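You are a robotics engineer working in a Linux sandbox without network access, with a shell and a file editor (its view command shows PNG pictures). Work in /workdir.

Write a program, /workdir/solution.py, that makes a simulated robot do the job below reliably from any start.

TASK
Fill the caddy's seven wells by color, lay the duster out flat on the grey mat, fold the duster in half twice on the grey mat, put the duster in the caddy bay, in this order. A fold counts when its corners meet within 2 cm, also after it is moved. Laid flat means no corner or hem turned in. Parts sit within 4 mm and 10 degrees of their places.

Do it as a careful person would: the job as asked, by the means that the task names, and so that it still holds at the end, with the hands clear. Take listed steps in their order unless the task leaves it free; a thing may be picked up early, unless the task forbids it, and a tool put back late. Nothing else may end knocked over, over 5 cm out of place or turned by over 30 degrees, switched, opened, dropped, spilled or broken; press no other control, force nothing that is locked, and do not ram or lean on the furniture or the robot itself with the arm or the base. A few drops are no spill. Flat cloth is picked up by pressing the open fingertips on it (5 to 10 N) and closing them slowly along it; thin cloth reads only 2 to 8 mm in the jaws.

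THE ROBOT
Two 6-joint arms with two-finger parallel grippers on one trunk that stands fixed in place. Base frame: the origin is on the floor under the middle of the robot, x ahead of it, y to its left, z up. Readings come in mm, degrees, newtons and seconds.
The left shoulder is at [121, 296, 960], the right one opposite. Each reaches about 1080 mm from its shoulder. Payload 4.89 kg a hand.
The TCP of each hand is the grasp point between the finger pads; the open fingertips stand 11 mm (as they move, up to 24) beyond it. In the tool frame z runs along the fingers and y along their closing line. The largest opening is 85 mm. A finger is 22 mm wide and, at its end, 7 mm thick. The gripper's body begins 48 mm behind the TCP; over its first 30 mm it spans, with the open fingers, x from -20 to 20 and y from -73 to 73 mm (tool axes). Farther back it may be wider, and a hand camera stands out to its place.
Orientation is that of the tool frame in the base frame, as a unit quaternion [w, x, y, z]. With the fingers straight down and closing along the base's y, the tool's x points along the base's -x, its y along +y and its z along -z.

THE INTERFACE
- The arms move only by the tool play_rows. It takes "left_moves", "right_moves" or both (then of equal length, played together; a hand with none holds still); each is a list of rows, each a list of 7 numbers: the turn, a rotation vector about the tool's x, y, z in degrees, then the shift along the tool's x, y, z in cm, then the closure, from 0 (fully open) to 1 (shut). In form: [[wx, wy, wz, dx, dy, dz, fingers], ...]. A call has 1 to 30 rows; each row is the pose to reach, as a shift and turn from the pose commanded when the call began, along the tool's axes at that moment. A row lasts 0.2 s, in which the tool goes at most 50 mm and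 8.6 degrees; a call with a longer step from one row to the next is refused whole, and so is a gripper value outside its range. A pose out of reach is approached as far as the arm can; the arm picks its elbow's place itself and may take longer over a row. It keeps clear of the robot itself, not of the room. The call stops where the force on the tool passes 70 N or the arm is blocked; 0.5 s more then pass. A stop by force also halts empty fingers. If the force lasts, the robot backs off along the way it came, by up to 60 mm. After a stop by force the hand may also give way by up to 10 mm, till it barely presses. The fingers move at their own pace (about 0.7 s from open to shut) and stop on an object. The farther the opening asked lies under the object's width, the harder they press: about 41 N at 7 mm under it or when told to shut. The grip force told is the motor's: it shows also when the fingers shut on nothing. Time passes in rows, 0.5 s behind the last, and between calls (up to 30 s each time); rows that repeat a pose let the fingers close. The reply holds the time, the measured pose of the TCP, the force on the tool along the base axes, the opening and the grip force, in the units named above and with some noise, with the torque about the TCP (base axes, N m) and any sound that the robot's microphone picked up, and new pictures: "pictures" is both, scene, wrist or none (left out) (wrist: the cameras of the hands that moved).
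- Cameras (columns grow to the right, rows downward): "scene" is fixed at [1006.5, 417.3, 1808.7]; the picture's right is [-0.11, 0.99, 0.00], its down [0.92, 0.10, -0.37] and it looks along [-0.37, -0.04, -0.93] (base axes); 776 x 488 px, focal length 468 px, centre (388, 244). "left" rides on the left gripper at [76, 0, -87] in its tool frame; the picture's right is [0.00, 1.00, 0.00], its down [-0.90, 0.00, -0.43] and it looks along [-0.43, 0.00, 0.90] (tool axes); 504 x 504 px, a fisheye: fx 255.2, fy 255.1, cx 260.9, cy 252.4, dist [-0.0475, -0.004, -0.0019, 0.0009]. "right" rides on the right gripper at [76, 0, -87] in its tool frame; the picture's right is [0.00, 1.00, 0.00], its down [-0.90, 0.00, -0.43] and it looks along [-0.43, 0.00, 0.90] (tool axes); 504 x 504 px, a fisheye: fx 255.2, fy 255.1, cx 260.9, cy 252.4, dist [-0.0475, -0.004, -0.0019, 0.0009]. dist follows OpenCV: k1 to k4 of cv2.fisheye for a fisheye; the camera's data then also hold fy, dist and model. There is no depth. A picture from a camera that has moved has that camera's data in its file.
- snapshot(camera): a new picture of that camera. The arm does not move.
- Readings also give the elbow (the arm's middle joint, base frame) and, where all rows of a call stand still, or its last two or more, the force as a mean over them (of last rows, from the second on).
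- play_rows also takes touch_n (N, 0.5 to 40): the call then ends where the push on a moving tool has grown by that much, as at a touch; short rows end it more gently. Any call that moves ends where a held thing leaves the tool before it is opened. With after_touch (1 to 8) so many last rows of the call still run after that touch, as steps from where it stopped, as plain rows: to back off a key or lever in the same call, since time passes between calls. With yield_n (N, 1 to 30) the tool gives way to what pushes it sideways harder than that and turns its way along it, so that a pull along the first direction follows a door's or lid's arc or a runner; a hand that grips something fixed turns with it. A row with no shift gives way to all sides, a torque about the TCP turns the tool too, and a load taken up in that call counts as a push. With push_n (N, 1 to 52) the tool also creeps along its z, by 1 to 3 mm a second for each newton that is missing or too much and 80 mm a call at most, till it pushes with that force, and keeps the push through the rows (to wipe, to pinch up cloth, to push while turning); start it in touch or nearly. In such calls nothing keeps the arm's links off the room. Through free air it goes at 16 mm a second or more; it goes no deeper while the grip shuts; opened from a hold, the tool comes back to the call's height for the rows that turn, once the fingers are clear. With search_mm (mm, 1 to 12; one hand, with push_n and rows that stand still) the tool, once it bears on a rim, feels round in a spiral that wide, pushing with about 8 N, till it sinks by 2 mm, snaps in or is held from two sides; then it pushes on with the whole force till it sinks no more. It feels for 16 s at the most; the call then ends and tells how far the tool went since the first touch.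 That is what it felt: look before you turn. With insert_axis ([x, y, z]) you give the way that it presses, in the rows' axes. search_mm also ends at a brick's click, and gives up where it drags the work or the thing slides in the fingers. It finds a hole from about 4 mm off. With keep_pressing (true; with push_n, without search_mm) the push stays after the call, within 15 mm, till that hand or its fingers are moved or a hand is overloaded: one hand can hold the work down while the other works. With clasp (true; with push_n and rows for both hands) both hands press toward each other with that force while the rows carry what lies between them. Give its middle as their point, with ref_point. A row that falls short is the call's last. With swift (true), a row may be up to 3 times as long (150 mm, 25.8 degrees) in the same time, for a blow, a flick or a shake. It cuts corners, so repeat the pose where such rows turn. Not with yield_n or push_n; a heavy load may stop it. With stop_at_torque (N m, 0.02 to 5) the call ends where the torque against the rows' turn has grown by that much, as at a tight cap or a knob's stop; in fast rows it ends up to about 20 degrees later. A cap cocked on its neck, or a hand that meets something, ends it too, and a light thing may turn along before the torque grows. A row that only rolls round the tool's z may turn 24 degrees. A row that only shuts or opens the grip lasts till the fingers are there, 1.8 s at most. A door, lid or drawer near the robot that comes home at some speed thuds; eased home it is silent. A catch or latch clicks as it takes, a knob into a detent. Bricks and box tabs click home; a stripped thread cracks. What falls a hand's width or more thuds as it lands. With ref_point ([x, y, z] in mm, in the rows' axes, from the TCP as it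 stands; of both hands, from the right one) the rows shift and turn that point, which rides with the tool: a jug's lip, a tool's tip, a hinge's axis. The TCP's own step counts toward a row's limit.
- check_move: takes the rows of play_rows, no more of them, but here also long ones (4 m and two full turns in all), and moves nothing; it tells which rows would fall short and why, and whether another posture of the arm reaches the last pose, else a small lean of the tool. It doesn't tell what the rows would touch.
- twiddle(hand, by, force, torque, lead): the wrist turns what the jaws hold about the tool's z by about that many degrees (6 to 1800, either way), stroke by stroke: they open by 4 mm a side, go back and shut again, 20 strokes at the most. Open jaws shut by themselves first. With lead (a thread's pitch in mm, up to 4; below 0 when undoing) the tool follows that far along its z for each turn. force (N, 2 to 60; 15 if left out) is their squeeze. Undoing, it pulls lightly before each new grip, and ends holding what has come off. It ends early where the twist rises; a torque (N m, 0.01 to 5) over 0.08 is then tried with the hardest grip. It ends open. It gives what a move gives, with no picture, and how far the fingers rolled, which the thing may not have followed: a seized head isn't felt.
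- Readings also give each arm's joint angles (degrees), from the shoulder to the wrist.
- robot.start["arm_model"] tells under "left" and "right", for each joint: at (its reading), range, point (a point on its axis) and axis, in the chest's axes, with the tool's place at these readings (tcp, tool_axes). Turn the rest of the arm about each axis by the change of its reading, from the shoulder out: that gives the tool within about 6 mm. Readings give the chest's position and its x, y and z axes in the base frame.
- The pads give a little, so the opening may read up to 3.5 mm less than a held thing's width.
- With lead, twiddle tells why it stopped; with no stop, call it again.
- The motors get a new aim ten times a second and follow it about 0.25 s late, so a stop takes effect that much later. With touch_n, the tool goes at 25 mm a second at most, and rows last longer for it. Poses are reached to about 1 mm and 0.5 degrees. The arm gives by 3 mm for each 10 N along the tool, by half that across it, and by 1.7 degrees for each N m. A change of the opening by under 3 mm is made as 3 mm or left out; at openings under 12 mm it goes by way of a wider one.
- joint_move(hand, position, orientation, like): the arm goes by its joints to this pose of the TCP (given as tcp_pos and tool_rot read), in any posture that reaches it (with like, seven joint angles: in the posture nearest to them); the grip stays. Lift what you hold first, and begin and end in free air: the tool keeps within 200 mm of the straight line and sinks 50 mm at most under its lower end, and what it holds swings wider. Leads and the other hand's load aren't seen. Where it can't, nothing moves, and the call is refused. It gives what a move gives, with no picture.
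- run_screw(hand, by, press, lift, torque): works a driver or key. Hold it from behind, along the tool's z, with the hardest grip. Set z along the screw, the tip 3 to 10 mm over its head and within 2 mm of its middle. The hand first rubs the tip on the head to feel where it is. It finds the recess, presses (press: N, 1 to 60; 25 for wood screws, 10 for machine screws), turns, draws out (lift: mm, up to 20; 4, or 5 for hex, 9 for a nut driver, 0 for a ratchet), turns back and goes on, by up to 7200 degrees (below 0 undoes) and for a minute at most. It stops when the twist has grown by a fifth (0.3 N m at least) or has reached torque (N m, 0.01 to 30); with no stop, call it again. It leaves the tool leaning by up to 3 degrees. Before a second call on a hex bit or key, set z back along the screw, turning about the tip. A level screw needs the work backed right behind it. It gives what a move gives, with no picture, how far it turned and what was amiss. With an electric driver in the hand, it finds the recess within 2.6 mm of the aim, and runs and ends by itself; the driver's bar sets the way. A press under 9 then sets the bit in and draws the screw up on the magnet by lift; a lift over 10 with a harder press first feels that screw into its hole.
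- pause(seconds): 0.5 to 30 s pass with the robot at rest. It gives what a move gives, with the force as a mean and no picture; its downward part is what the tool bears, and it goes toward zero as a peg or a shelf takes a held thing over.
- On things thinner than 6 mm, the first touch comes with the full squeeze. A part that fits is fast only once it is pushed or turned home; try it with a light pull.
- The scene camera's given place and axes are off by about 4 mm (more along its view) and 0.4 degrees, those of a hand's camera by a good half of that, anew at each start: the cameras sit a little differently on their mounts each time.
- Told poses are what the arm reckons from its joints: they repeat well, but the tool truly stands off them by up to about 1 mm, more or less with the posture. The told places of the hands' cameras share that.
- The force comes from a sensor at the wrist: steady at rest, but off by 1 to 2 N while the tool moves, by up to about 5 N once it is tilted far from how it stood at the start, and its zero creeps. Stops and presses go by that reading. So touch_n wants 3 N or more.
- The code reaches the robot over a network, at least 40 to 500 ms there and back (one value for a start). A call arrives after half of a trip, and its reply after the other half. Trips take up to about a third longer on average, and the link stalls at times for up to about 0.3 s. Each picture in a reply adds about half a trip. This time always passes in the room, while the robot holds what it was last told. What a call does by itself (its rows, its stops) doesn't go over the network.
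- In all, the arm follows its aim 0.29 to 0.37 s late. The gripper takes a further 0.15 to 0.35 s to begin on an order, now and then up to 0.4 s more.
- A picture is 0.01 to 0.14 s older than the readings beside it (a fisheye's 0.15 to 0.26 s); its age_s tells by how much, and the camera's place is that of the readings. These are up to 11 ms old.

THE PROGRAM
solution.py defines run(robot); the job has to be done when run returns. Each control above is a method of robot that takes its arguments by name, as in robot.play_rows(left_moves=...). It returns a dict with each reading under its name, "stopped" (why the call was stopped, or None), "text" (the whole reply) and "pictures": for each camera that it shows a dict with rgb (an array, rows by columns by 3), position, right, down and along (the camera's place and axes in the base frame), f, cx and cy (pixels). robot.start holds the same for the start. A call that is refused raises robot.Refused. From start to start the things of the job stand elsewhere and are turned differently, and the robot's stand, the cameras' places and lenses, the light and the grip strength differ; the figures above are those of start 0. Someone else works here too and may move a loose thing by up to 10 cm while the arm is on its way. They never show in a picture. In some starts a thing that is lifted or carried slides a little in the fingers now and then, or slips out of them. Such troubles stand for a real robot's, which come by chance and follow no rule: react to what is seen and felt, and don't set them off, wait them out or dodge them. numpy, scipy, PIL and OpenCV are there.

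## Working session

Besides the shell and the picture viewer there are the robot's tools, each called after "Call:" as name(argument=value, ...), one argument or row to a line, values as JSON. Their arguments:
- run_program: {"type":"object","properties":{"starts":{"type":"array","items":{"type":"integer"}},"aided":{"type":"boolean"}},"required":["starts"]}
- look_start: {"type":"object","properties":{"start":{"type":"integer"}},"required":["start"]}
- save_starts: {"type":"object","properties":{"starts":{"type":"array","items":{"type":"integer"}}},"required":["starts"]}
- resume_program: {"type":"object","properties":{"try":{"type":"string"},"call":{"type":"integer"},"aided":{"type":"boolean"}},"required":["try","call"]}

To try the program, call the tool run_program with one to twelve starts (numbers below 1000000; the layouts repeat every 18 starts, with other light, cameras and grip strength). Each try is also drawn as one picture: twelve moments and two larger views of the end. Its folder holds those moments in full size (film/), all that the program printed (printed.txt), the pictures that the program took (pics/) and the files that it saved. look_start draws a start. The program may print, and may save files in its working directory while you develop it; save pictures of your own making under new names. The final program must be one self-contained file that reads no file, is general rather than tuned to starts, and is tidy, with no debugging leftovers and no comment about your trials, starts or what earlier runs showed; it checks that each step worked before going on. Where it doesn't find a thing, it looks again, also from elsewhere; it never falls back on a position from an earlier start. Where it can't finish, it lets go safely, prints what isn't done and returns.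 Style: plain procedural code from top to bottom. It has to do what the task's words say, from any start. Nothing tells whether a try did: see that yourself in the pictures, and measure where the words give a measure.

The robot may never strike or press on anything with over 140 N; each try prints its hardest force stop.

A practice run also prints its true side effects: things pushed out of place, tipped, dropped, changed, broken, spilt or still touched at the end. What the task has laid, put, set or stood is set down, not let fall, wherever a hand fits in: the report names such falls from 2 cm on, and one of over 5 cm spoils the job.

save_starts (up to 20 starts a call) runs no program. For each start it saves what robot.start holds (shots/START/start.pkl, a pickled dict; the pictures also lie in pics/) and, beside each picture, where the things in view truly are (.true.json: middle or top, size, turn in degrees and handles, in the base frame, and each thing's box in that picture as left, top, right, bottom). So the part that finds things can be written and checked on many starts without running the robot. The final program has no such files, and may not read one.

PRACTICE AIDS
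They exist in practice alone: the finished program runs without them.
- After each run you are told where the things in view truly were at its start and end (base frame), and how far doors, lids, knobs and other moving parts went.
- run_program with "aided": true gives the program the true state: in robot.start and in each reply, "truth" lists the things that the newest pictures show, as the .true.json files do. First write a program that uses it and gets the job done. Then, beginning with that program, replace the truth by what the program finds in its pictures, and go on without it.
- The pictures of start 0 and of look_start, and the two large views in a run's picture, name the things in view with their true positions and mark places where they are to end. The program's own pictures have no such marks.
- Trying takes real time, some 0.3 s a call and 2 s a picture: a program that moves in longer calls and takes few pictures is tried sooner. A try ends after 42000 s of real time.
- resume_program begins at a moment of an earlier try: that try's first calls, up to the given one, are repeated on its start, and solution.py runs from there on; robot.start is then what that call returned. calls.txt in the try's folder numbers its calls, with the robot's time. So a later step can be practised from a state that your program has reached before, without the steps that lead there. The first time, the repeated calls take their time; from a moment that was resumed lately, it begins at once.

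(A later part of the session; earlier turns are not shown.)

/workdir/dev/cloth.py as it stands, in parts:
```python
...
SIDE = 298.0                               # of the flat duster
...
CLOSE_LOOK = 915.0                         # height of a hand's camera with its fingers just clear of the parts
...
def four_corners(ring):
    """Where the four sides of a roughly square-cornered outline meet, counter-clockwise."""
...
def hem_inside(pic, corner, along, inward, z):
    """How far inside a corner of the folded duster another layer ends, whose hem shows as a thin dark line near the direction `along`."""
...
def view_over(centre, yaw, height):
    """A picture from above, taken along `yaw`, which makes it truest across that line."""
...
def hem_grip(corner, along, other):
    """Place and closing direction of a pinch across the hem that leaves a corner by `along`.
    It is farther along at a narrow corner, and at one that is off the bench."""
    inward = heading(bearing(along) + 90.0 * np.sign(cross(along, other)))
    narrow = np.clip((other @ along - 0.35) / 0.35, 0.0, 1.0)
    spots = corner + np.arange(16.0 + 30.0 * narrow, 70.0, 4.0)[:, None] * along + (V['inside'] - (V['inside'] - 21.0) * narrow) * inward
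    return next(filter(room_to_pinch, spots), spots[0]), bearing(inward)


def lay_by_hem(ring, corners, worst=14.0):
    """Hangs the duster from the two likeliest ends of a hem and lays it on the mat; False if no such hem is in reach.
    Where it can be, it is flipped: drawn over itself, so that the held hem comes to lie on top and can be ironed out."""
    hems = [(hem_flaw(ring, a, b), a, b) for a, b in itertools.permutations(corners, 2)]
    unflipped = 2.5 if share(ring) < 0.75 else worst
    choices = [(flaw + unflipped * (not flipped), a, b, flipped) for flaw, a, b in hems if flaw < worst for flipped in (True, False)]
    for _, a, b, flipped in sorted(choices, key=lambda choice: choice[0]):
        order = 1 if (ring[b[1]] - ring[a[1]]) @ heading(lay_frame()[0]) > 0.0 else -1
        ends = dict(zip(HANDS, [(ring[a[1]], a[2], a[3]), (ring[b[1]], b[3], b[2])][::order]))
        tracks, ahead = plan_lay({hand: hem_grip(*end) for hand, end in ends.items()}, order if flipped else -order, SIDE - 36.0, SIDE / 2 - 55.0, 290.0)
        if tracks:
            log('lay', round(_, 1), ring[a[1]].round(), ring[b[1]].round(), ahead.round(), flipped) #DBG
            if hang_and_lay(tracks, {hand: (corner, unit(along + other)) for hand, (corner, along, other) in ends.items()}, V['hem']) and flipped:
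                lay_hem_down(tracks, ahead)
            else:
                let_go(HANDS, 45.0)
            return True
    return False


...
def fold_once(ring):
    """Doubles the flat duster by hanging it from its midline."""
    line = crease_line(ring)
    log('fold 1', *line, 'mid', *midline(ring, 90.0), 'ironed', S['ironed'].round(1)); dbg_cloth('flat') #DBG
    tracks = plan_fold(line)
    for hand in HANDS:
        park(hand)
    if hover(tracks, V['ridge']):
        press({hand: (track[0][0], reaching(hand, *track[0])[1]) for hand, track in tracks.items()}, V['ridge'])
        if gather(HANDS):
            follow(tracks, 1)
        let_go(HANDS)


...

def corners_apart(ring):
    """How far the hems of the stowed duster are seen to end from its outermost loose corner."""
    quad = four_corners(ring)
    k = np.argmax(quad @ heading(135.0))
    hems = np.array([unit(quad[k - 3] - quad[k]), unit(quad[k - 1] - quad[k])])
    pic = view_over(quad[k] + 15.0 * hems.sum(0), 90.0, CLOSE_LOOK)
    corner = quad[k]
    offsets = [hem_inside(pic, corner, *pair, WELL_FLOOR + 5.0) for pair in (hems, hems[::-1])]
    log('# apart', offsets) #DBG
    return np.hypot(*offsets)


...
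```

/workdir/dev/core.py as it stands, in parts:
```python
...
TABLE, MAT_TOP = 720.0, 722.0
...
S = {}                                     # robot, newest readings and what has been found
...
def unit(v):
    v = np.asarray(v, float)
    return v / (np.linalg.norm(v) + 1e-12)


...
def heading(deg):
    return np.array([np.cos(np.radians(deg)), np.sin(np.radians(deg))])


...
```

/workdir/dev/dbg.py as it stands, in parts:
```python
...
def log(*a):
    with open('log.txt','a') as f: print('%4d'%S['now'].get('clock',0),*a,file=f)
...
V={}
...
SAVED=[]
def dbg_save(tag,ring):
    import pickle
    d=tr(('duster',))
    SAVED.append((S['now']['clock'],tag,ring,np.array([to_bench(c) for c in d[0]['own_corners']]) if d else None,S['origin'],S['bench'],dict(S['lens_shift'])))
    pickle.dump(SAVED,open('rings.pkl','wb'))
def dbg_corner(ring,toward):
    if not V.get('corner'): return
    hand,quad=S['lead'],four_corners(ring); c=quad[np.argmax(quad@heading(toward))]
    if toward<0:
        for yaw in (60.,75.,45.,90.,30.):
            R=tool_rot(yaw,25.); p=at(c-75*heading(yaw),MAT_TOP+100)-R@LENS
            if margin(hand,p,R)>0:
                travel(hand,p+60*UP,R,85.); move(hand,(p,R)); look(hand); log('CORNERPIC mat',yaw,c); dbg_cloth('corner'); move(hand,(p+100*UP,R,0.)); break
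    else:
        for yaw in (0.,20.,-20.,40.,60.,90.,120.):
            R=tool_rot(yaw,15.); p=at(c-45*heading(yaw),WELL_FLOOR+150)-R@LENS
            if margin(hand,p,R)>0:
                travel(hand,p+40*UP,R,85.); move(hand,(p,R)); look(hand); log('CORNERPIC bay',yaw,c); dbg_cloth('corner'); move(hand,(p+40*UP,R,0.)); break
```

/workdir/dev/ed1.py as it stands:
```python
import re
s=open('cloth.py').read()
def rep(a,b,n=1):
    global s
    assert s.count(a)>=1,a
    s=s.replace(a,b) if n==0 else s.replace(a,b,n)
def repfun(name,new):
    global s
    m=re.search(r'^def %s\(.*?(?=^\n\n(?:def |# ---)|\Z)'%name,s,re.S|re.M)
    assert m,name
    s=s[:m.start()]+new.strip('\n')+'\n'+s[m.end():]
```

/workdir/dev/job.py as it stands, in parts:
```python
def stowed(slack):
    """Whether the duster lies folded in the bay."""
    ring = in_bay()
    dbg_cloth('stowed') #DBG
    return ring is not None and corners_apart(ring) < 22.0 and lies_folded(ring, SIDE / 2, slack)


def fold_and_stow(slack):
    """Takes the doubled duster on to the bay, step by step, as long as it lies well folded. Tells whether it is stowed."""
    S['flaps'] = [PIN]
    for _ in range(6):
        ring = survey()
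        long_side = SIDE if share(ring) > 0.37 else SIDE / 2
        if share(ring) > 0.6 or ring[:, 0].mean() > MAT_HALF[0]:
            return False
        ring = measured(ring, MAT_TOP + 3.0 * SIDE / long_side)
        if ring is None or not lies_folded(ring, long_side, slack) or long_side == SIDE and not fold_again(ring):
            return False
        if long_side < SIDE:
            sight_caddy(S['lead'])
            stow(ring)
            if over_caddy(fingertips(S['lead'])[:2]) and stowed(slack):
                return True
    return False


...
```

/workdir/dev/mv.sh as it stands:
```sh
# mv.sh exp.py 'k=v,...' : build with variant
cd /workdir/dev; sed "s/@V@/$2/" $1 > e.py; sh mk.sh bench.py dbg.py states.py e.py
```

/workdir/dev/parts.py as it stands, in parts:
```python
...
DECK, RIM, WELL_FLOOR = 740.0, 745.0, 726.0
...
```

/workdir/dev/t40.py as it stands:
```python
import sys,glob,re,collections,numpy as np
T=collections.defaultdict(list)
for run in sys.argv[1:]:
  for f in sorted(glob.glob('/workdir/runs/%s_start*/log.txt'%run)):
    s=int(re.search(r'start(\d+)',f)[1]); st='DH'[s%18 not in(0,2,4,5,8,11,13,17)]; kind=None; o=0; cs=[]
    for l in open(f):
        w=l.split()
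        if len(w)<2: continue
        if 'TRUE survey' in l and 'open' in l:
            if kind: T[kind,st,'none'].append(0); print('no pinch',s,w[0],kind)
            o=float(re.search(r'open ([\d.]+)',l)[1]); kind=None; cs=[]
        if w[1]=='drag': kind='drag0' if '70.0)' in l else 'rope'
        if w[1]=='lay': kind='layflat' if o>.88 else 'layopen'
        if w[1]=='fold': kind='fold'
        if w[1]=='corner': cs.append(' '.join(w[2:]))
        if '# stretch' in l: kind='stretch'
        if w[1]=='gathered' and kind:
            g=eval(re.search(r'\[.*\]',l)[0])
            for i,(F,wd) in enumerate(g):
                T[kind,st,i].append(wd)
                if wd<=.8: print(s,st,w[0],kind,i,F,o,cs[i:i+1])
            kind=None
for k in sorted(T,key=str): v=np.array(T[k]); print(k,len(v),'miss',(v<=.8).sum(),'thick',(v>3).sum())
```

```bash
cd /workdir/dev; W=1100 python3 st.py 154; python3 t40.py 154
```

```text
198 D # bench [0.2 0.8] -0.2 35 d 73 L2.8 100(5) F 98(5) F SHORT 94(5) L4.6 SHORT 94(6) L5.4 94(6) L5.5 SHORT 95(7) L6.9 84 L5.1 SHORT 81 L4.8 80 L5.6 SHORT 37 L9.5 SHORT TROUBLE
199 H # bench [ 0.2 -0.7] 0.28 32 d 77 L2.4 SHORT 78 L4.2 99(3) F 94(6) L1.6 SHORT 93(6) L2.2 SHORT 93(8) L5.8 92(10) L5.7 91(12) L5.9 SHORT 90 L4.6 SHORT 89 L5.8 86 L5.8 87 L5.7 SHORT 86 L6.3 86 L6.3 87 L5.9 TROUBLE
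200 D # bench [-0.2 0.5] -0.07 36 d 73 L2.8 72 L2.9 72 L7.4 SHORT 73 L6.6 97(9) F 95(10) #i10 95(6) L5.5 SHORT 95(6) L6.0 95(6) L7.6 SHORT 95(6) L7.9 95(8) L6.3 94(10) L6.7 94(14) #i14 96(6) F SHORT 92(5) L2.5 92(5) L2.7 TROUBLE
201 H # bench [1.2 0.7] 0.18 32 d 74 L2.2 73 L6.7 95(11) L2.2 95(13) L2.4 98(9) L5.9 93(9) L5.5 94(9) L5.9 34 d 44 # rope 354 # stretch 41 L10.1 88 L2.9 90(20) L3.4 90 L5.9 92(21) L3.7 94(21) L4.6 TROUBLE
202 D # bench [-1.2 0.2] 0.08 37 d 73 L4.9 SHORT 74 L4.9 76 L5.8 98(6) F 94(8) L4.8 93(7) L4.6 93(12) #i12 92(9) L4.0 SHORT 91(10) L5.8 90(10) L4.3 89(11) L6.5 89(9) L5.8 99(6) F 49/p29 # over [14. 25.] SHORT # faces [2.1, 3.1] 2.8 # short 6.0 26/a31 P26/a31 # fold seen -0.5 24.5 s7.7>2.8 25/a35 P25/a35 # fold seen -2.5 21.0 s3.1>2.8 # bay [158. 153. 152. 156.] [-81.86 -78.09] [81.59 84.11] B26/a15 # apart [0.0, 7.0] #DONE TROUBLE
203 D # bench [ 0.3 -0.3] 0.41 36 d 80 L3.4 SHORT 80 L5.3 SHORT 80 L6.6 81 L3.9 80 L5.8 SHORT 79 L9.4 78 L8.2 SHORT 79 L13.8 96(8) F 93(9) #i9 94(6) L5.5 SHORT 94(5) L6.8 94(5) L6.4 92(7) L5.7 92(10) L6.1 TROUBLE
204 H # bench [-0.7 1.2] -0.46 37 d 78 L2.5 99(5) F 94(7) L1.7 92(8) L3.5 SHORT 92(11) L5.9 96(9) #i9 97(5) L5.5 97(5) F 48/p15 # over [16. 28.] # faces [1.9, 2.6] 2.8 # short 6.0 27/a15 P27/a15 # fold seen -1.0 24.5 s4.5>4.5 # bay [150. 156. 150. 151.] [-78.45 -83.95] [79.51 74.05] B25/a9 # apart [2.0, 0.0] #DONE 25/a9 # lift True 23/a21 L10.7 25/a35 d 33/p63 # rope 272 d 43 # rope 353 # stretch 42 L10.3 TROUBLE
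205 H # bench [0.1 1.8] -0.53 34 d 54 L2.7 54 L3.5 55 L5.6 55 d 59 # rope 367 # stretch 57 L3.2 41 d 38 # rope 300 d 40 # rope 332 d d d 34/p30 # rope 305 # stretch 35 L5.9 34 d 33 # rope 376 # stretch 41 L8.0 TROUBLE
206 D # bench [-0.7 0.5] -0.01 32 d 63 L5.5 87 L1.8 87 L3.2 86 L4.5 SHORT 85 L3.9 SHORT 85 L4.9 86 L3.6 85 L5.1 97(20) #i20 98(5) F SHORT 40 L7.2 52 L4.2 TROUBLE
207 H # bench [0.3 0.8] -0.18 34 d 55 L3.7 59 L5.4 59 L4.2 59 L9.3 92(9) L2.1 90(9) L4.0 88 L3.8 88 L5.3 88 L3.3 88 L4.9 88 L4.0 88 L4.5 87 L4.9 87 L5.7 100(10) #i10 100(5) F 99(6) F 100 TROUBLE
208 H # bench [ 0.4 -0.3] 0.12 34 d 48 L7.5 89(8) L3.5 SHORT 91(9) L3.7 SHORT 91(10) L5.5 94(13) #i9 #i13 #i10 97(8) L4.3 SHORT 94(8) L4.5 93(11) #i11 94(9) L6.3 SHORT 94(10) L5.6 94(10) L4.2 95(10) L5.3 95(10) L5.8 98(9) F 96(8) F 49/p21 # over [16. 15.] # faces [2.8, 2.1] 2.8 # short 0.0 26/a19 P26/a19 # fold seen 0.0 24.5 s3.7>2.1 24/a19 P24/a19 # fold seen -4.5 28.0 s5.3>2.1 20/a19 TROUBLE
209 D # bench [-0.8 1. ] -0.44 37 d 60 L4.8 60 L8.4 92(16) L2.5 97(6) F 93(7) L2.5 93(5) L3.5 93(7) L6.2 93(10) L5.8 93(12) L6.9 93(14) L6.1 36 L13.9n 56 d 56 # rope 356 56 d 51 # rope 369 # stretch 40 L12.4n TROUBLE
198 D 216 fold 1 8.4 1.0 []
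198 D 275 fold 0 7.3 0.98 []
198 D 275 fold 1 7.5 0.98 []
198 D 321 layflat 0 5.9 0.94 ['left [125.29 136.99] [3.8 1.16]']
198 D 364 layflat 0 5.9 0.94 ['left [126.17 136.32] [3.76 1.98]']
198 D 410 layflat 0 7.8 0.94 ['left [128.1 135.45] [2.61 1.4 ]']
198 D 592 layopen 0 7.8 0.81 ['left [146.06 129.53] [1.76 0.06]']
199 H 93 layopen 0 7.4 0.77 ['left [ -16. -216.53] [ 1.46 -3.46]']
199 H 309 layflat 1 7.4 0.93 ['right [ 153.86 -159.5 ] [ 3.14 -1.47]']
199 H 356 layflat 0 7.2 0.93 ['left [-136.39 -161.1 ] [-1.1 -2.23]']
199 H 394 layflat 0 6.9 0.92 ['left [-135.21 -159.32] [-0.29 -3.41]']
199 H 394 layflat 1 7.2 0.92 ['right [ 150.28 -162.57] [ 3.07 -1.34]']
199 H 428 layflat 0 6.8 0.91 ['left [-134.92 -158.15] [ 0.12 -3. ]']
199 H 428 layflat 1 8.4 0.91 ['right [ 148.94 -156.29] [ 2.17 -1.14]']
199 H 501 layflat 0 6.8 0.89 ['left [-135.93 116.84] [1.58 1.21]']
199 H 501 layflat 1 8.2 0.89 ['right [144.58 91.03] [2.37 0.35]']
199 H 576 layopen 0 8.4 0.87 ['left [-138.78 99.92] [-1.16 1.39]']
199 H 576 layopen 1 6.3 0.87 ['right [-136.18 -144.91] [-0.04 -4.86]']
199 H 613 layopen 1 7.9 0.86 ['right [140.56 97.36] [ 4.27 -0.94]']
199 H 653 layopen 1 7.9 0.86 ['right [139.17 94.16] [ 5.76 -2.32]']
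199 H 691 layopen 0 6.7 0.87 ['left [-145.35 101.93] [1.63 2.92]']
200 D 89 layopen 0 7.6 0.73 ['left [ 95.21 110.48] [ 2.35 -1.96]']
200 D 89 layopen 1 7.2 0.73 ['right [ 167.48 -165.26] [ 1.14 -1.27]']
200 D 165 layopen 0 7.9 0.72 ['left [ 93.88 108.34] [ 3.63 -2.74]']
200 D 294 fold 0 7.8 0.97 []
200 D 357 layflat 0 7.8 0.95 ['left [143.18 121.37] [ 2.54 -3.06]']
200 D 357 layflat 1 7.6 0.95 ['right [ 167.04 -170.47] [ 2.41 -1.05]']
200 D 398 layflat 0 6.4 0.95 ['left [144.86 118.72] [ 2.3 -2.64]']
200 D 437 layflat 0 6.6 0.95 ['left [146.85 116.51] [ 2.14 -2.89]']
200 D 480 layflat 0 6.7 0.95 ['left [148.25 116.32] [ 2.35 -2.8 ]']
200 D 517 layflat 0 6.6 0.95 ['left [148.62 115.99] [ 2.64 -3. ]']
200 D 554 layflat 0 7.1 0.94 ['left [149.38 115.18] [ 1.84 -2.15]']
200 D 630 fold 1 8.1 0.96 []
200 D 705 layflat 0 8.6 0.92 ['left [137.6 118. ] [ 2.13 -2.54]']
201 H 86 layopen 1 7.2 0.74 ['right [ 178.6 -102.86] [ 1.82 -1.08]']
201 H 235 layflat 1 7.3 0.95 ['right [ 150.03 -211.73] [3.6 0.5]']
201 H 310 layflat 0 6.6 0.93 ['left [-132.7 -235.89] [ 0.91 -1.53]']
201 H 310 layflat 1 1.4 0.93 ['right [ 153.39 -223.25] [ 3.5 -1.26]']
201 H 355 layflat 0 8.5 0.94 ['left [-132.38 -231.98] [-1.45 -1.45]']
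201 H 434 stretch 0 7.3 0.44 ['left [ -90.44 -111.88] [-2.46 1.62]']
201 H 543 layopen 0 7.4 0.88 ['left [-180.78 40.97] [ 4.43 -0.65]']
201 H 543 layopen 1 8.5 0.88 ['right [103.09 78.99] [ 3.26 -0.11]']
201 H 662 layflat 0 6.5 0.92 ['left [-186.81 68.59] [1.81 3.92]']
201 H 696 layflat 0 7.2 0.94 ['left [-202.75 62.99] [-1.41 3.31]']
202 D 100 layopen 0 7.1 0.73 ['left [109.64 106.62] [-2.72 -2.27]']
202 D 100 layopen 1 7.8 0.73 ['right [ 177.71 -127.51] [ 0.95 -2.75]']
202 D 141 layopen 0 7.2 0.74 ['left [108.07 107.11] [-1.63 -2.14]']
202 D 141 layopen 1 8.9 0.74 ['right [ 178.88 -130.35] [ 1.84 -1.65]']
202 D 276 fold 0 6.3 0.98 []
202 D 320 layflat 0 7.2 0.94 ['left [ 94.4 154.75] [-1.94 -2.18]']
202 D 430 layflat 0 8.8 0.92 ['left [103.63 148.31] [-3.62 -0.94]']
202 D 430 layflat 1 7.2 0.92 ['right [ 162.89 -134.2 ] [ 0.36 -3.76]']
202 D 471 layflat 0 7.0 0.91 ['left [103.28 148.98] [-1.62 -2.65]']
202 D 510 layflat 0 6.2 0.9 ['left [104.5 147.09] [-2.69 -1.97]']
202 D 551 layflat 0 7.0 0.89 ['left [105.76 145.92] [-2.87 -1.81]']
203 D 142 layopen 0 7.2 0.8 ['left [101.43 112.12] [0.43 0.25]']
203 D 177 layopen 0 8.6 0.8 ['left [101.58 113.33] [ 1.57 -0.62]']
203 D 217 layopen 0 7.0 0.81 ['left [103.44 114.39] [ 1.6 -0.7]']
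203 D 261 layopen 0 7.0 0.8 ['left [104.64 115.33] [ 1.1 -0.31]']
203 D 304 layopen 0 7.1 0.79 ['left [105.4 115.64] [ 1.11 -0.08]']
203 D 348 layopen 0 9.0 0.78 ['left [109.47 114.11] [0.29 0.33]']
203 D 548 layflat 0 6.8 0.94 ['left [105.29 114.22] [ 1.37 -0.3 ]']
203 D 590 layflat 0 7.1 0.94 ['left [107.51 115.03] [ 1.74 -0.95]']
203 D 590 layflat 1 7.9 0.94 ['right [ 135.84 -176.17] [ 5.64 -1.18]']
203 D 632 layflat 0 6.8 0.94 ['left [107.83 114.87] [ 2.8 -1.37]']
203 D 672 layflat 0 7.0 0.92 ['left [100.41 108.84] [ 2.1 -0.84]']
203 D 715 layflat 0 8.5 0.92 ['left [101.45 107.16] [ 2.22 -0.84]']
204 H 292 layflat 1 7.3 0.92 ['right [ 165.9 -162.65] [-4.48 -0.15]']
204 H 329 layflat 0 8.2 0.92 ['left [-124.86 115.86] [0.54 0.39]']
204 H 390 layflat 0 7.2 0.97 ['left [-132.99 120.34] [0.05 1.24]']
204 H 390 layflat 1 7.1 0.97 ['right [144.45 130.14] [-2.4 0.16]']
204 H 653 layopen 1 8.7 0.23 ['right [ 84.52 101.84] [8.87 0.03]']
205 H 89 layopen 0 7.1 0.54 ['left [-40.98 114.84] [3.3 3.01]']
205 H 136 layopen 0 7.5 0.54 ['left [-42.1 116.53] [4.07 2.26]']
205 H 176 layopen 0 7.4 0.55 ['left [-41.51 118.68] [2.8 2.14]']
205 H 432 rope 0 8.2 0.4 ['right [ -45.62 -123.55] [-1.92 4.04]']
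206 D 229 layopen 0 7.6 0.87 ['left [ 40.89 179.46] [-1.03 0.29]']
206 D 267 layopen 0 7.9 0.86 ['left [ 45.22 177.27] [-0.96 -0.61]']
206 D 305 layopen 0 7.7 0.85 ['left [ 48.93 176.17] [-1.43 -0.22]']
206 D 391 layopen 0 7.0 0.86 ['left [ 51.07 176.91] [-0.56 -0.37]']
207 H 133 layopen 0 7.8 0.59 ['left [ 45.75 -228.93] [0.12 1.47]']
207 H 133 layopen 1 6.7 0.59 ['right [173.47 -20.32] [3.13 2.01]']
207 H 165 layopen 1 6.3 0.59 ['right [174.43 -17.12] [1.05 0.73]']
207 H 319 layflat 1 7.3 0.9 ['right [ 99.89 -164.44] [1.05 0.74]']
no pinch 207 359 layopen
no pinch 207 383 layopen
207 H 402 layopen 1 6.7 0.88 ['right [ 101.74 -161.93] [2.11 1.57]']
no pinch 207 443 layopen
no pinch 207 467 layopen
207 H 488 layopen 1 7.1 0.88 ['right [ 101.72 -159.71] [1.98 1.86]']
no pinch 207 528 layopen
207 H 654 fold 1 8.4 1.0 []
207 H 703 fold 0 8.5 0.99 []
207 H 703 fold 1 7.3 0.99 []
208 H 168 layflat 1 7.6 0.89 ['right [118.78 105.68] [ 4.97 -0.45]']
208 H 209 layflat 1 6.9 0.91 ['right [ 122.08 -179.81] [ 4.19 -0.66]']
208 H 252 layflat 1 6.9 0.91 ['right [ 122.45 -184.42] [5.31 0.55]']
208 H 356 layflat 0 7.8 0.97 ['left [-163.95 65.71] [ 2. -1.16]']
208 H 356 layflat 1 6.9 0.97 ['right [-159.86 -202.48] [ 2. -5.87]']
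208 H 394 layflat 1 6.6 0.94 ['right [ 113.09 -201.8 ] [ 4.27 -0.26]']
208 H 454 layflat 0 9.3 0.94 ['left [-162.65 67.14] [ 1.3 -1.27]']
208 H 454 layflat 1 7.7 0.94 ['right [124.05 85.55] [3.9 0.71]']
208 H 534 layflat 1 7.3 0.94 ['right [124.36 84.38] [3.97 0.56]']
208 H 613 layflat 1 6.8 0.95 ['right [ 115.22 -209.55] [ 4.28 -0.32]']
208 H 660 fold 0 9.5 0.98 []
208 H 660 fold 1 7.2 0.98 []
209 D 214 layflat 0 7.4 0.92 ['left [135.43 137.11] [1.73 0.95]']
209 D 305 layflat 0 7.1 0.93 ['left [136.51 131.17] [1.93 0.73]']
209 D 305 layflat 1 7.9 0.93 ['right [ 153.61 -161.71] [-0.97 0.65]']
209 D 345 layflat 0 8.0 0.93 ['left [137.39 129.86] [2.26 0.32]']
209 D 388 layflat 0 8.6 0.93 ['left [138.52 127.62] [1.73 0.34]']
209 D 426 layflat 0 6.9 0.93 ['left [139.45 126.3 ] [0.31 2.13]']
209 D 466 layflat 0 5.9 0.93 ['left [139.14 126.45] [0.82 1.25]']
('drag0', 'D', 0) 6 miss 0 thick 4
('drag0', 'H', 0) 6 miss 0 thick 3
('fold', 'D', 0) 9 miss 3 thick 0
('fold', 'D', 1) 9 miss 3 thick 3
('fold', 'H', 0) 7 miss 2 thick 0
('fold', 'H', 1) 7 miss 3 thick 0
('layflat', 'D', 0) 31 miss 26 thick 1
('layflat', 'D', 1) 31 miss 4 thick 11
('layflat', 'H', 0) 32 miss 12 thick 0
('layflat', 'H', 1) 32 miss 17 thick 1
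('layopen', 'D', 0) 34 miss 15 thick 2
('layopen', 'D', 1) 34 miss 3 thick 10
('layopen', 'H', 'none') 5 miss 5 thick 0
('layopen', 'H', 0) 28 miss 8 thick 2
('layopen', 'H', 1) 28 miss 10 thick 3
('rope', 'D', 0) 2 miss 0 thick 1
('rope', 'H', 0) 10 miss 1 thick 3
('stretch', 'D', 0) 1 miss 0 thick 0
('stretch', 'D', 1) 1 miss 0 thick 1
('stretch', 'H', 0) 5 miss 1 thick 2
('stretch', 'H', 1) 5 miss 0 thick 4
```

```bash
cd /workdir/dev; grep -n -A60 "fold 1" ../runs/154_start202/log.txt | tail -62 | cut -c1-220; cat st.py
```

```text
74- 508   GATHER CUT clock: 508.4 left_tcp_pos: [728.1, 576.3, 747.8] left_tool_rot: [0.002, -0.479, 0.878, 0.002] left_force: [-1.0, 0.7, 2.4] left_mean force: [0.57, -0.51, 7.52] left_torque: [-0.07, -0.11, 0.0] left_g
75- 510   gathered [(6.2, 0.0), (7.7, 1.8)] 
76- 526 TRUE survey (-74,-208,1) (-171,69,16) (105,147,1) (144,-142,4) top 17.0 open 0.89 pairs 287 all 397 w 44.8 45.5
77- 526 flat? 0.896 [291. 302. 298. 246.] [11.3  9.8  6.1  7.4] 9.9
78- 526 lay 6.5 [ 142. -140.] [106. 146.] [-1. -0.] True
79- 538   corner left [105.76 145.92] [-2.87 -1.81]
80- 540   corner right [ 142.4  -139.99] [ 0.95 -3.47]
81- 551   gathered [(7.0, 0.0), (8.4, 2.1)] 
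82- 568 TRUE survey (-74,-208,1) (-171,69,16) (106,146,1) (145,-146,1) top 16.0 open 0.89 pairs 287 all 397 w 44.8 44.8
83- 568 flat? 0.897 [292. 302. 298. 245.] [6.  9.7 7.3 6.7] 7.0
84- 568 lay 5.8 [ 146. -144.] [106. 145.] [-1. -0.] True
85- 580   corner left [106.28 144.98] [-2.32 -1.57]
86- 581   corner right [ 145.67 -143.69] [-0.24 -3.73]
87- 589   GATHER CUT clock: 589.9 left_tcp_pos: [728.5, 575.7, 748.1] left_tool_rot: [0.003, -0.45, 0.893, 0.002] left_force: [-0.2, 0.3, 3.0] left_mean force: [-0.28, 0.64, 7.82] left_torque: [-0.05, 0.02, 0.0] left_gri
88- 592   gathered [(7.9, 2.1), (7.6, 2.1)] 
89- 600   taut 263.0 2.1 2.1
90- 617   ironed [([0.0, -1.0, 7.0], 85.8), ([3.0, 1.0, 6.0], 86.1)] 
91- 629   ironed [([1.0, 1.0, 5.0], 85.0), ([5.0, 0.0, 5.0], 85.8)] 
92- 644 TRUE survey (176,-156,4) (139,136,1) (-156,90,1) (-114,-191,10) top 10.0 open 0.99 pairs 295 all 413 w 84.7 85.0
93- 644 flat? 0.977 [299. 293. 290. 295.] [6.4 4.1 3.2 0.8] 4.6
94- 652 close 0.948 [290.2 294.9 288.5 285.7] [[-111, -190], [177, -157], [140, 135], [-145, 93]] off [0.6 0.5]
95- 652   plan 25.0 left
96: 652 fold 1 [  28.99 -173.79] [ -6.58 114.33] mid [  32.8  -173.32] [ -2.77 114.8 ] ironed [-1.  -0.2]
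97- 652 TRUE flat (176,-156,4) (139,136,1) (-156,90,1) (-114,-191,10) top 10.0 open 0.99 pairs 295 all 413 w 0.0 85.0
98- 652   plan 25.0 left
99- 682   gathered [(7.5, 2.1), (9.0, 3.5)] 
100- 705 TRUE survey (87,-281,-21) (58,6,1) (58,12,1) (59,-282,-12) top 15.0 open 0.49 pairs 29 all 294 w 30.1 29.7
101- 713 close 0.453 [289.7 141.4 280.7 140.8] [[197, -279], [199, 11], [58, 11], [57, -270]] off [ 0.3 -0.1]
102- 713 folded? 0.453 [ -8.2  -7.6 -17.3  -8.3] [0.5 0.9 4.7 6. ] 5.2
103- 713 # over [14. 25.]
104- 733 SHORT  ["t of reach, approached as far as the arm can: row 4 (row 4: the arm would meet the robot's body; short by 13.0 mm and 0.0 degrees)"]
105- 741 # faces [2.1, 3.1] 2.8
106- 741 TRUE gripped (90,-288,11) (57,2,1) (56,8,1) (63,-281,20) top 20.0 open 0.49 pairs 29 all 298 w 2.1 3.1
107- 753 # short 6.0
108- 753   trailing [[63.3, -178.0], [214.0, -173.0]]
109- 753 TRUE back (73,-125,100) (70,-176,2) (67,-179,1) (48,-114,103) top 103.0 open 0.28 pairs 28 all 122 w 2.1 2.8
110- 769 TRUE survey (95,-194,1) (71,-176,2) (67,-179,1) (67,-188,4) top 18.0 open 0.26 pairs 28 all 31 w 15.7 16.4
111- 777 close 0.248 [148.5 148.8 154.8 143.7] [[212, -174], [202, -26], [54, -41], [69, -195]] off [ 0.3 -1.4]
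112- 777 folded? 0.248 [-5.3 -0.5 -0.2  5.8] [5.4 4.1 1.  8.8] 7.0
113- 781 sight_caddy 0.92 [508.89  41.35] 0.0
114- 781 stow True
115- 781 TRUE packet (95,-194,1) (71,-176,2) (67,-179,1) (67,-188,4) top 18.0 open 0.26 pairs 28 all 31 w 0.0 16.4
116- 794 # fold seen -0.5 24.5
117- 804   scooped 7.7>2.8
118- 804 TRUE scooped (97,-195,1) (72,-183,1) (67,-179,1) (73,-186,8) top 32.0 open 0.24 pairs 26 all 34 w 2.8 16.4
119- 814 TRUE survey (97,-197,1) (73,-184,1) (67,-179,1) (73,-189,7) top 20.0 open 0.25 pairs 26 all 35 w 34.6 16.4
120- 823 close 0.237 [144.7 146.4 149.7 145.6] [[212, -172], [203, -27], [59, -51], [70, -200]] off [ 0.1 -1.8]
121- 823 folded? 0.237 [-4.3 -3.4 -2.6  0.7] [ 1.2  6.5  0.1 14.8] 10.2
122- 827 sight_caddy 0.91 [508.89  41.35] 0.0
123- 827 stow True
124- 827 TRUE packet (97,-197,1) (73,-184,1) (67,-179,1) (73,-189,7) top 20.0 open 0.25 pairs 26 all 35 w 0.0 16.4
125- 839 # fold seen -2.5 21.0
126- 848   scooped 3.1>2.8
127- 848 TRUE scooped (99,-205,1) (73,-191,1) (68,-184,1) (73,-197,7) top 24.0 open 0.24 pairs 27 all 37 w 2.8 16.4
128- 851 TRUE hanging (86,-115,27) (77,-94,31) (67,-90,33) (83,-129,25) top 179.0 open 0.08 pairs 14 all 42 w 2.8 16.4
129- 877 # bay [158. 153. 152. 156.] [-81.86 -78.09] [81.59 84.11]
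130- 877 TRUE stowed (441,-44,7) (444,-36,6) (448,-31,5) (437,-39,14) top 25.0 open 0.26 pairs 9 all 15 w 0.0 16.4
131- 882 # apart [0.0, 7.0]
132- 882 folded? 0.272 [3.4 4.4 6.8 8.8] [3.7 0.9 3.4 1.8] 4.8
133- 882 #DONE
134- 882 TROUBLE the duster does not lie flat
135- 890 END 1991.5276880264282
# st.py RUN [starts]: one line per start
import sys,glob,re,numpy as np
run=sys.argv[1]
fs=sorted(glob.glob('/workdir/runs/%s_start*/log.txt'%run),key=lambda f:int(re.search(r'start(\d+)',f)[1]))
for f in fs:
    s=re.search(r'start(\d+)',f)[1]
    if len(sys.argv)>2 and s not in sys.argv[2:]: continue
    L=open(f).read().split('WELLS')[-1].split('\n'); out=[]
    for l in L:
        w=l.split()
        if len(w)<2: continue
        if w[1]=='TRUE' and w[2] in('survey','stowed','packet') and 'open' in l:
            o=float(re.search(r'open ([\d.]+)',l)[1]); p,a=re.search(r'pairs (\d+) all (\d+)',l).groups()
            t='%s%d'%({'survey':'','stowed':'B','packet':'P'}[w[2]],round(o*100))+('/a'+a if int(a)<80 else '/p'+p if int(p)<70 and o<.6 else '')
            if not out or out[-1]!=t: out.append(t)
        elif w[1]=='drag': out.append('d')
        elif w[1]=='lay': out.append('L'+w[2]+('' if w[-1]=='True' else 'n'))
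        elif w[1]=='flat?':
            v=re.findall(r'\[([^\]]*)\]',l); out[-1]+='(%d)'%max(map(float,v[1].split()))
        elif w[1]=='fold': out.append('F')
        elif w[1]=='overhang': out.append('R%d'%float(w[2]))
        elif w[1]=='taken': out.append('t'+'|'.join(x for x in w[-2:] if float(x)<20))
        elif w[1]=='scooped': out.append('s'+w[2])
        elif w[1] in('LOST','TROUBLE','SHORT'): out.append(w[1])
        elif w[1].startswith('#'): out.append(' '.join(w[1:]))
    print(s,'D' if int(s)%18 in(0,2,4,5,8,11,13,17) else 'H',' '.join(out)[:int(__import__('os').environ.get('W',330))])
```

```bash
cd /workdir/dev; tail -48 ../runs/154_start208/log.txt | cut -c1-200
```

```text
 628 flat? 0.966 [300. 293. 283. 301.] [7.8 4.9 7.4 9.5] 6.7
 636 close 0.954 [298.  290.  283.3 298. ] [[126, -220], [131, 78], [-159, 72], [-172, -211]] off [-0.7 -2.2]
 636   plan 25.0 right
 636 fold 1 [ -23.5  -217.88] [-14.36  72.61] mid [ -23.5  -217.88] [-14.36  72.61] ironed [ 0. -1.]
 636 TRUE flat (132,74,1) (125,-220,14) (-169,-210,1) (-163,61,1) top 14.0 open 0.98 pairs 294 all 413 w 45.3 0.0
 636   plan 25.0 right
 660   gathered [(9.5, 0.0), (7.2, 0.0)] 
 675 TRUE survey (123,77,2) (122,-218,14) (-166,-212,2) (-158,65,1) top 14.0 open 0.96 pairs 288 all 408 w 29.9 29.9
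 675 TRUE survey (123,77,2) (122,-218,14) (-166,-212,2) (-158,65,1) top 14.0 open 0.96 pairs 288 all 408 w 29.9 29.9
 675 flat? 0.946 [298. 283. 286. 297.] [8.3 4.3 5.3 7.9] 4.8
 683 close 0.935 [298.1 280.9 283.  292.8] [[124, -218], [126, 80], [-155, 71], [-169, -212]] off [-0.8 -2.4]
 683   plan 25.0 right
 683 fold 1 [ -22.71 -217.35] [-14.93  73.  ] mid [ -22.71 -217.35] [-14.93  73.  ] ironed [0. 0.]
 683 TRUE flat (123,77,2) (122,-218,14) (-166,-212,2) (-158,65,1) top 14.0 open 0.96 pairs 288 all 408 w 29.9 0.0
 683   plan 25.0 right
 712   GATHER CUT clock: 712.0 left_tcp_pos: [606.9, 46.8, 747.6] left_tool_rot: [0.0, 0.017, 1.0, -0.003] left_force: [0.8, 0.4, 2.0] left_mean force: [-0.17, 0.15, 7.46] left_torque: [-0.05, 0.05, 0
 714   gathered [(7.5, 2.1), (7.3, 1.6)] 
 738 TRUE survey (-17,21,1) (-8,-261,-14) (-18,-276,-2) (-25,7,2) top 16.0 open 0.49 pairs 21 all 297 w 30.4 30.4
 745 close 0.477 [292.6 145.9 290.4 147.5] [[127, -270], [123, 23], [-23, 20], [-20, -270]] off [-3.1 -2.2]
 745 folded? 0.477 [-3.1 -1.5 -7.6 -5.4] [2.6 7.9 7.6 5.1] 6.2
 745 # over [16. 15.]
 770 # faces [2.8, 2.1] 2.8
 770 TRUE gripped (-18,20,1) (-3,-263,2) (-15,-278,12) (-26,5,2) top 16.0 open 0.49 pairs 21 all 298 w 2.8 2.1
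 782 # short 0.0
 782   trailing [[-28.0, -197.5], [119.6, -204.5]]
 782 TRUE back (-29,-198,3) (-2,-108,81) (-14,-112,97) (-29,-195,1) top 97.0 open 0.28 pairs 20 all 128 w 2.3 2.1
 798 TRUE survey (-29,-198,1) (-18,-192,2) (-30,-197,16) (-29,-195,1) top 16.0 open 0.26 pairs 15 all 19 w 16.1 16.1
 805 close 0.253 [151.  151.  150.2 147.5] [[114, -205], [125, -55], [-26, -46], [-33, -196]] off [-1.3 -3.4]
 805 folded? 0.253 [-1.5  1.2  2.   2. ] [4.  3.2 3.5 3.6] 2.7
 810 sight_caddy 0.92 [509.52  46.1 ] 0.0
 810 stow True
 810 TRUE packet (-29,-198,1) (-18,-192,2) (-30,-197,16) (-29,-195,1) top 16.0 open 0.26 pairs 15 all 19 w 16.1 0.0
 817 # fold seen 0.0 24.5
 827   scooped 3.7>2.1
 827 TRUE scooped (-30,-199,1) (-19,-192,2) (-32,-185,14) (-30,-196,1) top 33.0 open 0.23 pairs 17 all 19 w 16.1 2.1
 836 TRUE survey (-30,-199,1) (-20,-192,2) (-32,-185,14) (-30,-196,1) top 25.0 open 0.24 pairs 17 all 19 w 16.1 35.2
 843 close 0.23 [132.6 143.3 144.4 154.7] [[117, -203], [121, -70], [-21, -54], [-38, -198]] off [-2.  -2.8]
 843 folded? 0.23 [-16.4  -5.7  -4.6   5.7] [3.8 4.1 3.1 9.9] 7.0
 848 sight_caddy 0.92 [509.52  46.1 ] 0.0
 848 stow True
 848 TRUE packet (-30,-199,1) (-20,-192,2) (-32,-185,14) (-30,-196,1) top 25.0 open 0.24 pairs 17 all 19 w 16.1 0.0
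 852 # fold seen -4.5 28.0
 863   scooped 5.3>2.1
 863 TRUE scooped (-30,-199,1) (-19,-193,2) (-33,-184,13) (-30,-196,1) top 29.0 open 0.21 pairs 17 all 19 w 16.1 2.1
 872 TRUE survey (-30,-199,1) (-19,-193,2) (-33,-184,13) (-30,-196,1) top 32.0 open 0.2 pairs 17 all 19 w 16.1 34.5
 880 close 0.198 [106.8 151.5 130.1 151.1] [[115, -203], [121, -96], [-28, -68], [-36, -198]] off [-2.  -3.2]
 880 TROUBLE the duster does not lie flat
 886 END 1979.2513098716736
```

```bash
cd /workdir/dev; cat ed1.py; cat > /tmp/e.py <<'EOF'
exec(open('ed1.py').read())
rep("(V['inside'] - (V['inside'] - 21.0) * narrow)","(30.0 - 9.0 * narrow)")
rep("V['hem']","40.0")
rep("V['ridge']","43.0",0)
repfun('corners_apart','''def corners_apart(ring, toward, z):
    """How far the hems of the folded duster are seen to end from its loose corner, which lies `toward` from its middle."""
    quad = four_corners(ring)
    k = np.argmax(quad @ heading(toward))
    hems = np.array([unit(quad[k - 3] - quad[k]), unit(quad[k - 1] - quad[k])])
    pic = view_over(quad[k] + 15.0 * hems.sum(0), 90.0, CLOSE_LOOK)
    offsets = [hem_inside(pic, quad[k], *pair, z) for pair in (hems, hems[::-1])]
    log('# apart', offsets); dbg_save('close%d' % toward, ring, pic) #DBG
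    return np.hypot(*offsets)
''')
open('cloth.py','w').write(s)
EOF
python3 /tmp/e.py
python3 - <<'EOF'
s=open('/workdir/dev/dbg.py').read()
s=s.replace("def dbg_save(tag,ring):","def dbg_save(tag,ring,pic=None):").replace("dict(S['lens_shift'])))","dict(S['lens_shift']),pic and {**pic,'rgb':np.nan_to_num(pic['rgb']).astype(np.uint8)}))")
s=s[:s.index('def dbg_corner')]
open('/workdir/dev/dbg.py','w').write(s)
s=open('/workdir/dev/job.py').read()
s=s.replace("corners_apart(ring) < 22.0","corners_apart(ring, 135.0, WELL_FLOOR + 5.0) < 22.0")
s=s.replace("""        if long_side < SIDE:
            sight_caddy""","""        if long_side < SIDE:
            corners_apart(ring, -135.0, MAT_TOP + 5.0)
            sight_caddy""")
open('/workdir/dev/job.py','w').write(s)
EOF
grep -n "V\[" cloth.py parts.py kin.py; sh mv.sh job.py 'wells=0,until=950,forever=1'; cat kin.py
```

```text
import re
s=open('cloth.py').read()
def rep(a,b,n=1):
    global s
    assert s.count(a)>=1,a
    s=s.replace(a,b) if n==0 else s.replace(a,b,n)
def repfun(name,new):
    global s
    m=re.search(r'^def %s\(.*?(?=^\n\n(?:def |# ---)|\Z)'%name,s,re.S|re.M)
    assert m,name
    s=s[:m.start()]+new.strip('\n')+'\n'+s[m.end():]
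cloth.py:569:    while S['now']['clock'] < V['until']:


def read_arms(start):
    """Link lengths of both arms, from the arm model."""
    arms = {}
    for hand, model in start['arm_model'].items():
        pts = np.array(model['point']) + start['chest position']
        n = np.array(model['axis'][1])
        flat = lambda v: np.linalg.norm(v - (v @ n) * n)
        along = np.array(model['axis'][5])
        tool_z = np.array(model['axis'][6])
        wrist = pts[5] + ((pts[6] - pts[5]) @ along) * along
        arms[hand] = dict(base=pts[0], side=(wrist - pts[0]) @ n, upper=flat(pts[3] - pts[1]), fore=flat(pts[4] - pts[3]),
                          neck=flat(wrist - pts[4]), hand=abs((np.array(model['tcp']) + start['chest position'] - wrist) @ tool_z))
    return arms


def posture(hand, p, R):
    """Spare reach (mm), roll of the last joint (degrees) and the arm's joints as points, elbow up."""
    arm = S['arms'][hand]
    base = to_bench(arm['base'])
    wrist = p - arm['hand'] * R[:, 2]
    d = wrist - base
    phi = np.arctan2(d[1], d[0]) - np.arcsin(np.clip(arm['side'] / np.hypot(d[0], d[1]), -1, 1))
    out, n = np.array([np.cos(phi), np.sin(phi), 0.0]), np.array([-np.sin(phi), np.cos(phi), 0.0])
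    u = unit(np.cross(R[:, 2], n))
    e = wrist - arm['neck'] * u - base
    r, h = e @ out, e[2]
    span = np.hypot(r, h)
    a, b = arm['upper'], arm['fore']
    rise = np.arctan2(h, r) + np.arccos(np.clip((a * a + span * span - b * b) / (2 * a * span), -1, 1))
    elbow = base + a * (np.cos(rise) * out + np.sin(rise) * UP)
    roll = np.degrees(np.arctan2(R[:, 1] @ -u, R[:, 0] @ -u))
    return a + b - span, roll, [base, elbow, base + r * out + h * UP, wrist - arm['neck'] * u, wrist, p]


def travel(hand, p, R, opening=None, speed=240.0):
    """To a pose through free air, round the arm's own shoulder, rolling the way that the last joint allows."""
    p0, R0 = pose(hand)
    r0, r1 = posture(hand, p0, R0)[1], posture(hand, p, R)[1]
    outward = lambda q, z: at(q - S['arms'][hand]['hand'] * z - shoulder(hand), 0.0)
    nearest = min(380.0, *(np.linalg.norm(outward(q, Q[:, 2])) for q, Q in ((p0, R0), (p, R))))
    n = int(max(abs(r1 - r0) / 24.0, dist(p, p0) / 144.0)) + 1
    stops = []
    for t in np.arange(1, n) / n:
        q, z = p0 + t * (p - p0), unit(R0[:, 2] + t * (R[:, 2] - R0[:, 2]))
        q += max(nearest - np.linalg.norm(outward(q, z)), 0.0) * unit(outward(q, z))
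        y = unit(np.cross(z, [1.0, 0.0, 0.0]))
        Q = np.column_stack([np.cross(y, z), y, z])
        stops.append((q, Q @ turn(UP, posture(hand, q, Q)[1] - r0 - t * (r1 - r0)), opening))
    return move(hand, *stops, (p, R, opening), speed=speed)


def margin(hand, p, R):
    """How far (mm) a pose stays from the arm's limits and from the walls."""
    spare, roll, joints = posture(hand, p, R)
    arm = np.array(joints[1:5])[:, :2] + ARM_RADIUS
    bulk = (p + HAND_BULK @ R.T)[:, :2] + 22.0
    return min(spare - 6.0, 2.0 * (169.0 - abs(roll)), np.min(WALLS - arm), np.min(WALLS - bulk))


def shoulder(hand):
    return to_bench(S['arms'][hand]['base'])


def park(hand, wider=0.0):
    """Draws a hand back from the bench, out of the other's way and of the scene camera's view."""
    yaw = wider + (130.0 if hand == 'left' else 90.0)
    p = at(shoulder(hand)[:2] + 420.0 * heading(yaw), 1050.0)
    if np.linalg.norm(pose(hand)[0] - p) > 20.0:
        travel(hand, p, tool_rot(yaw))


def look(hand):
    move(hand, (None, None, None, 1))
    return snap(hand)


def look_from(hand, spot, height, opening=None):
    """A picture of the hand's camera from about this place, the camera above the fingers."""
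    ahead = bearing(spot[:2] - shoulder(hand)[:2])
    side = 1.0 if posture(hand, *pose(hand))[1] > -90.0 else -1.0
    options = []
    for short in (0.0, 60.0, 120.0, 200.0):
        for tilt in (12.0, 24.0):
            for yaw in ahead + np.arange(-90.0, 91.0, 10.0):
                R = reach_rot(yaw, tilt)
                p = at(spot[:2] - (0.25 * (height - TABLE) + short) * heading(yaw), height) - R @ LENS
                roll = posture(hand, p, R)[1]
                if margin(hand, p, R) > 0:
                    options.append((short + tilt + abs(yaw - ahead) / 3 + 40 * (roll * side < 0), p, R))
    if not options:
        raise Trouble('a place on the bench is out of sight')
    travel(hand, *min(options, key=lambda o: o[0])[1:], opening)
    return look(hand)
```

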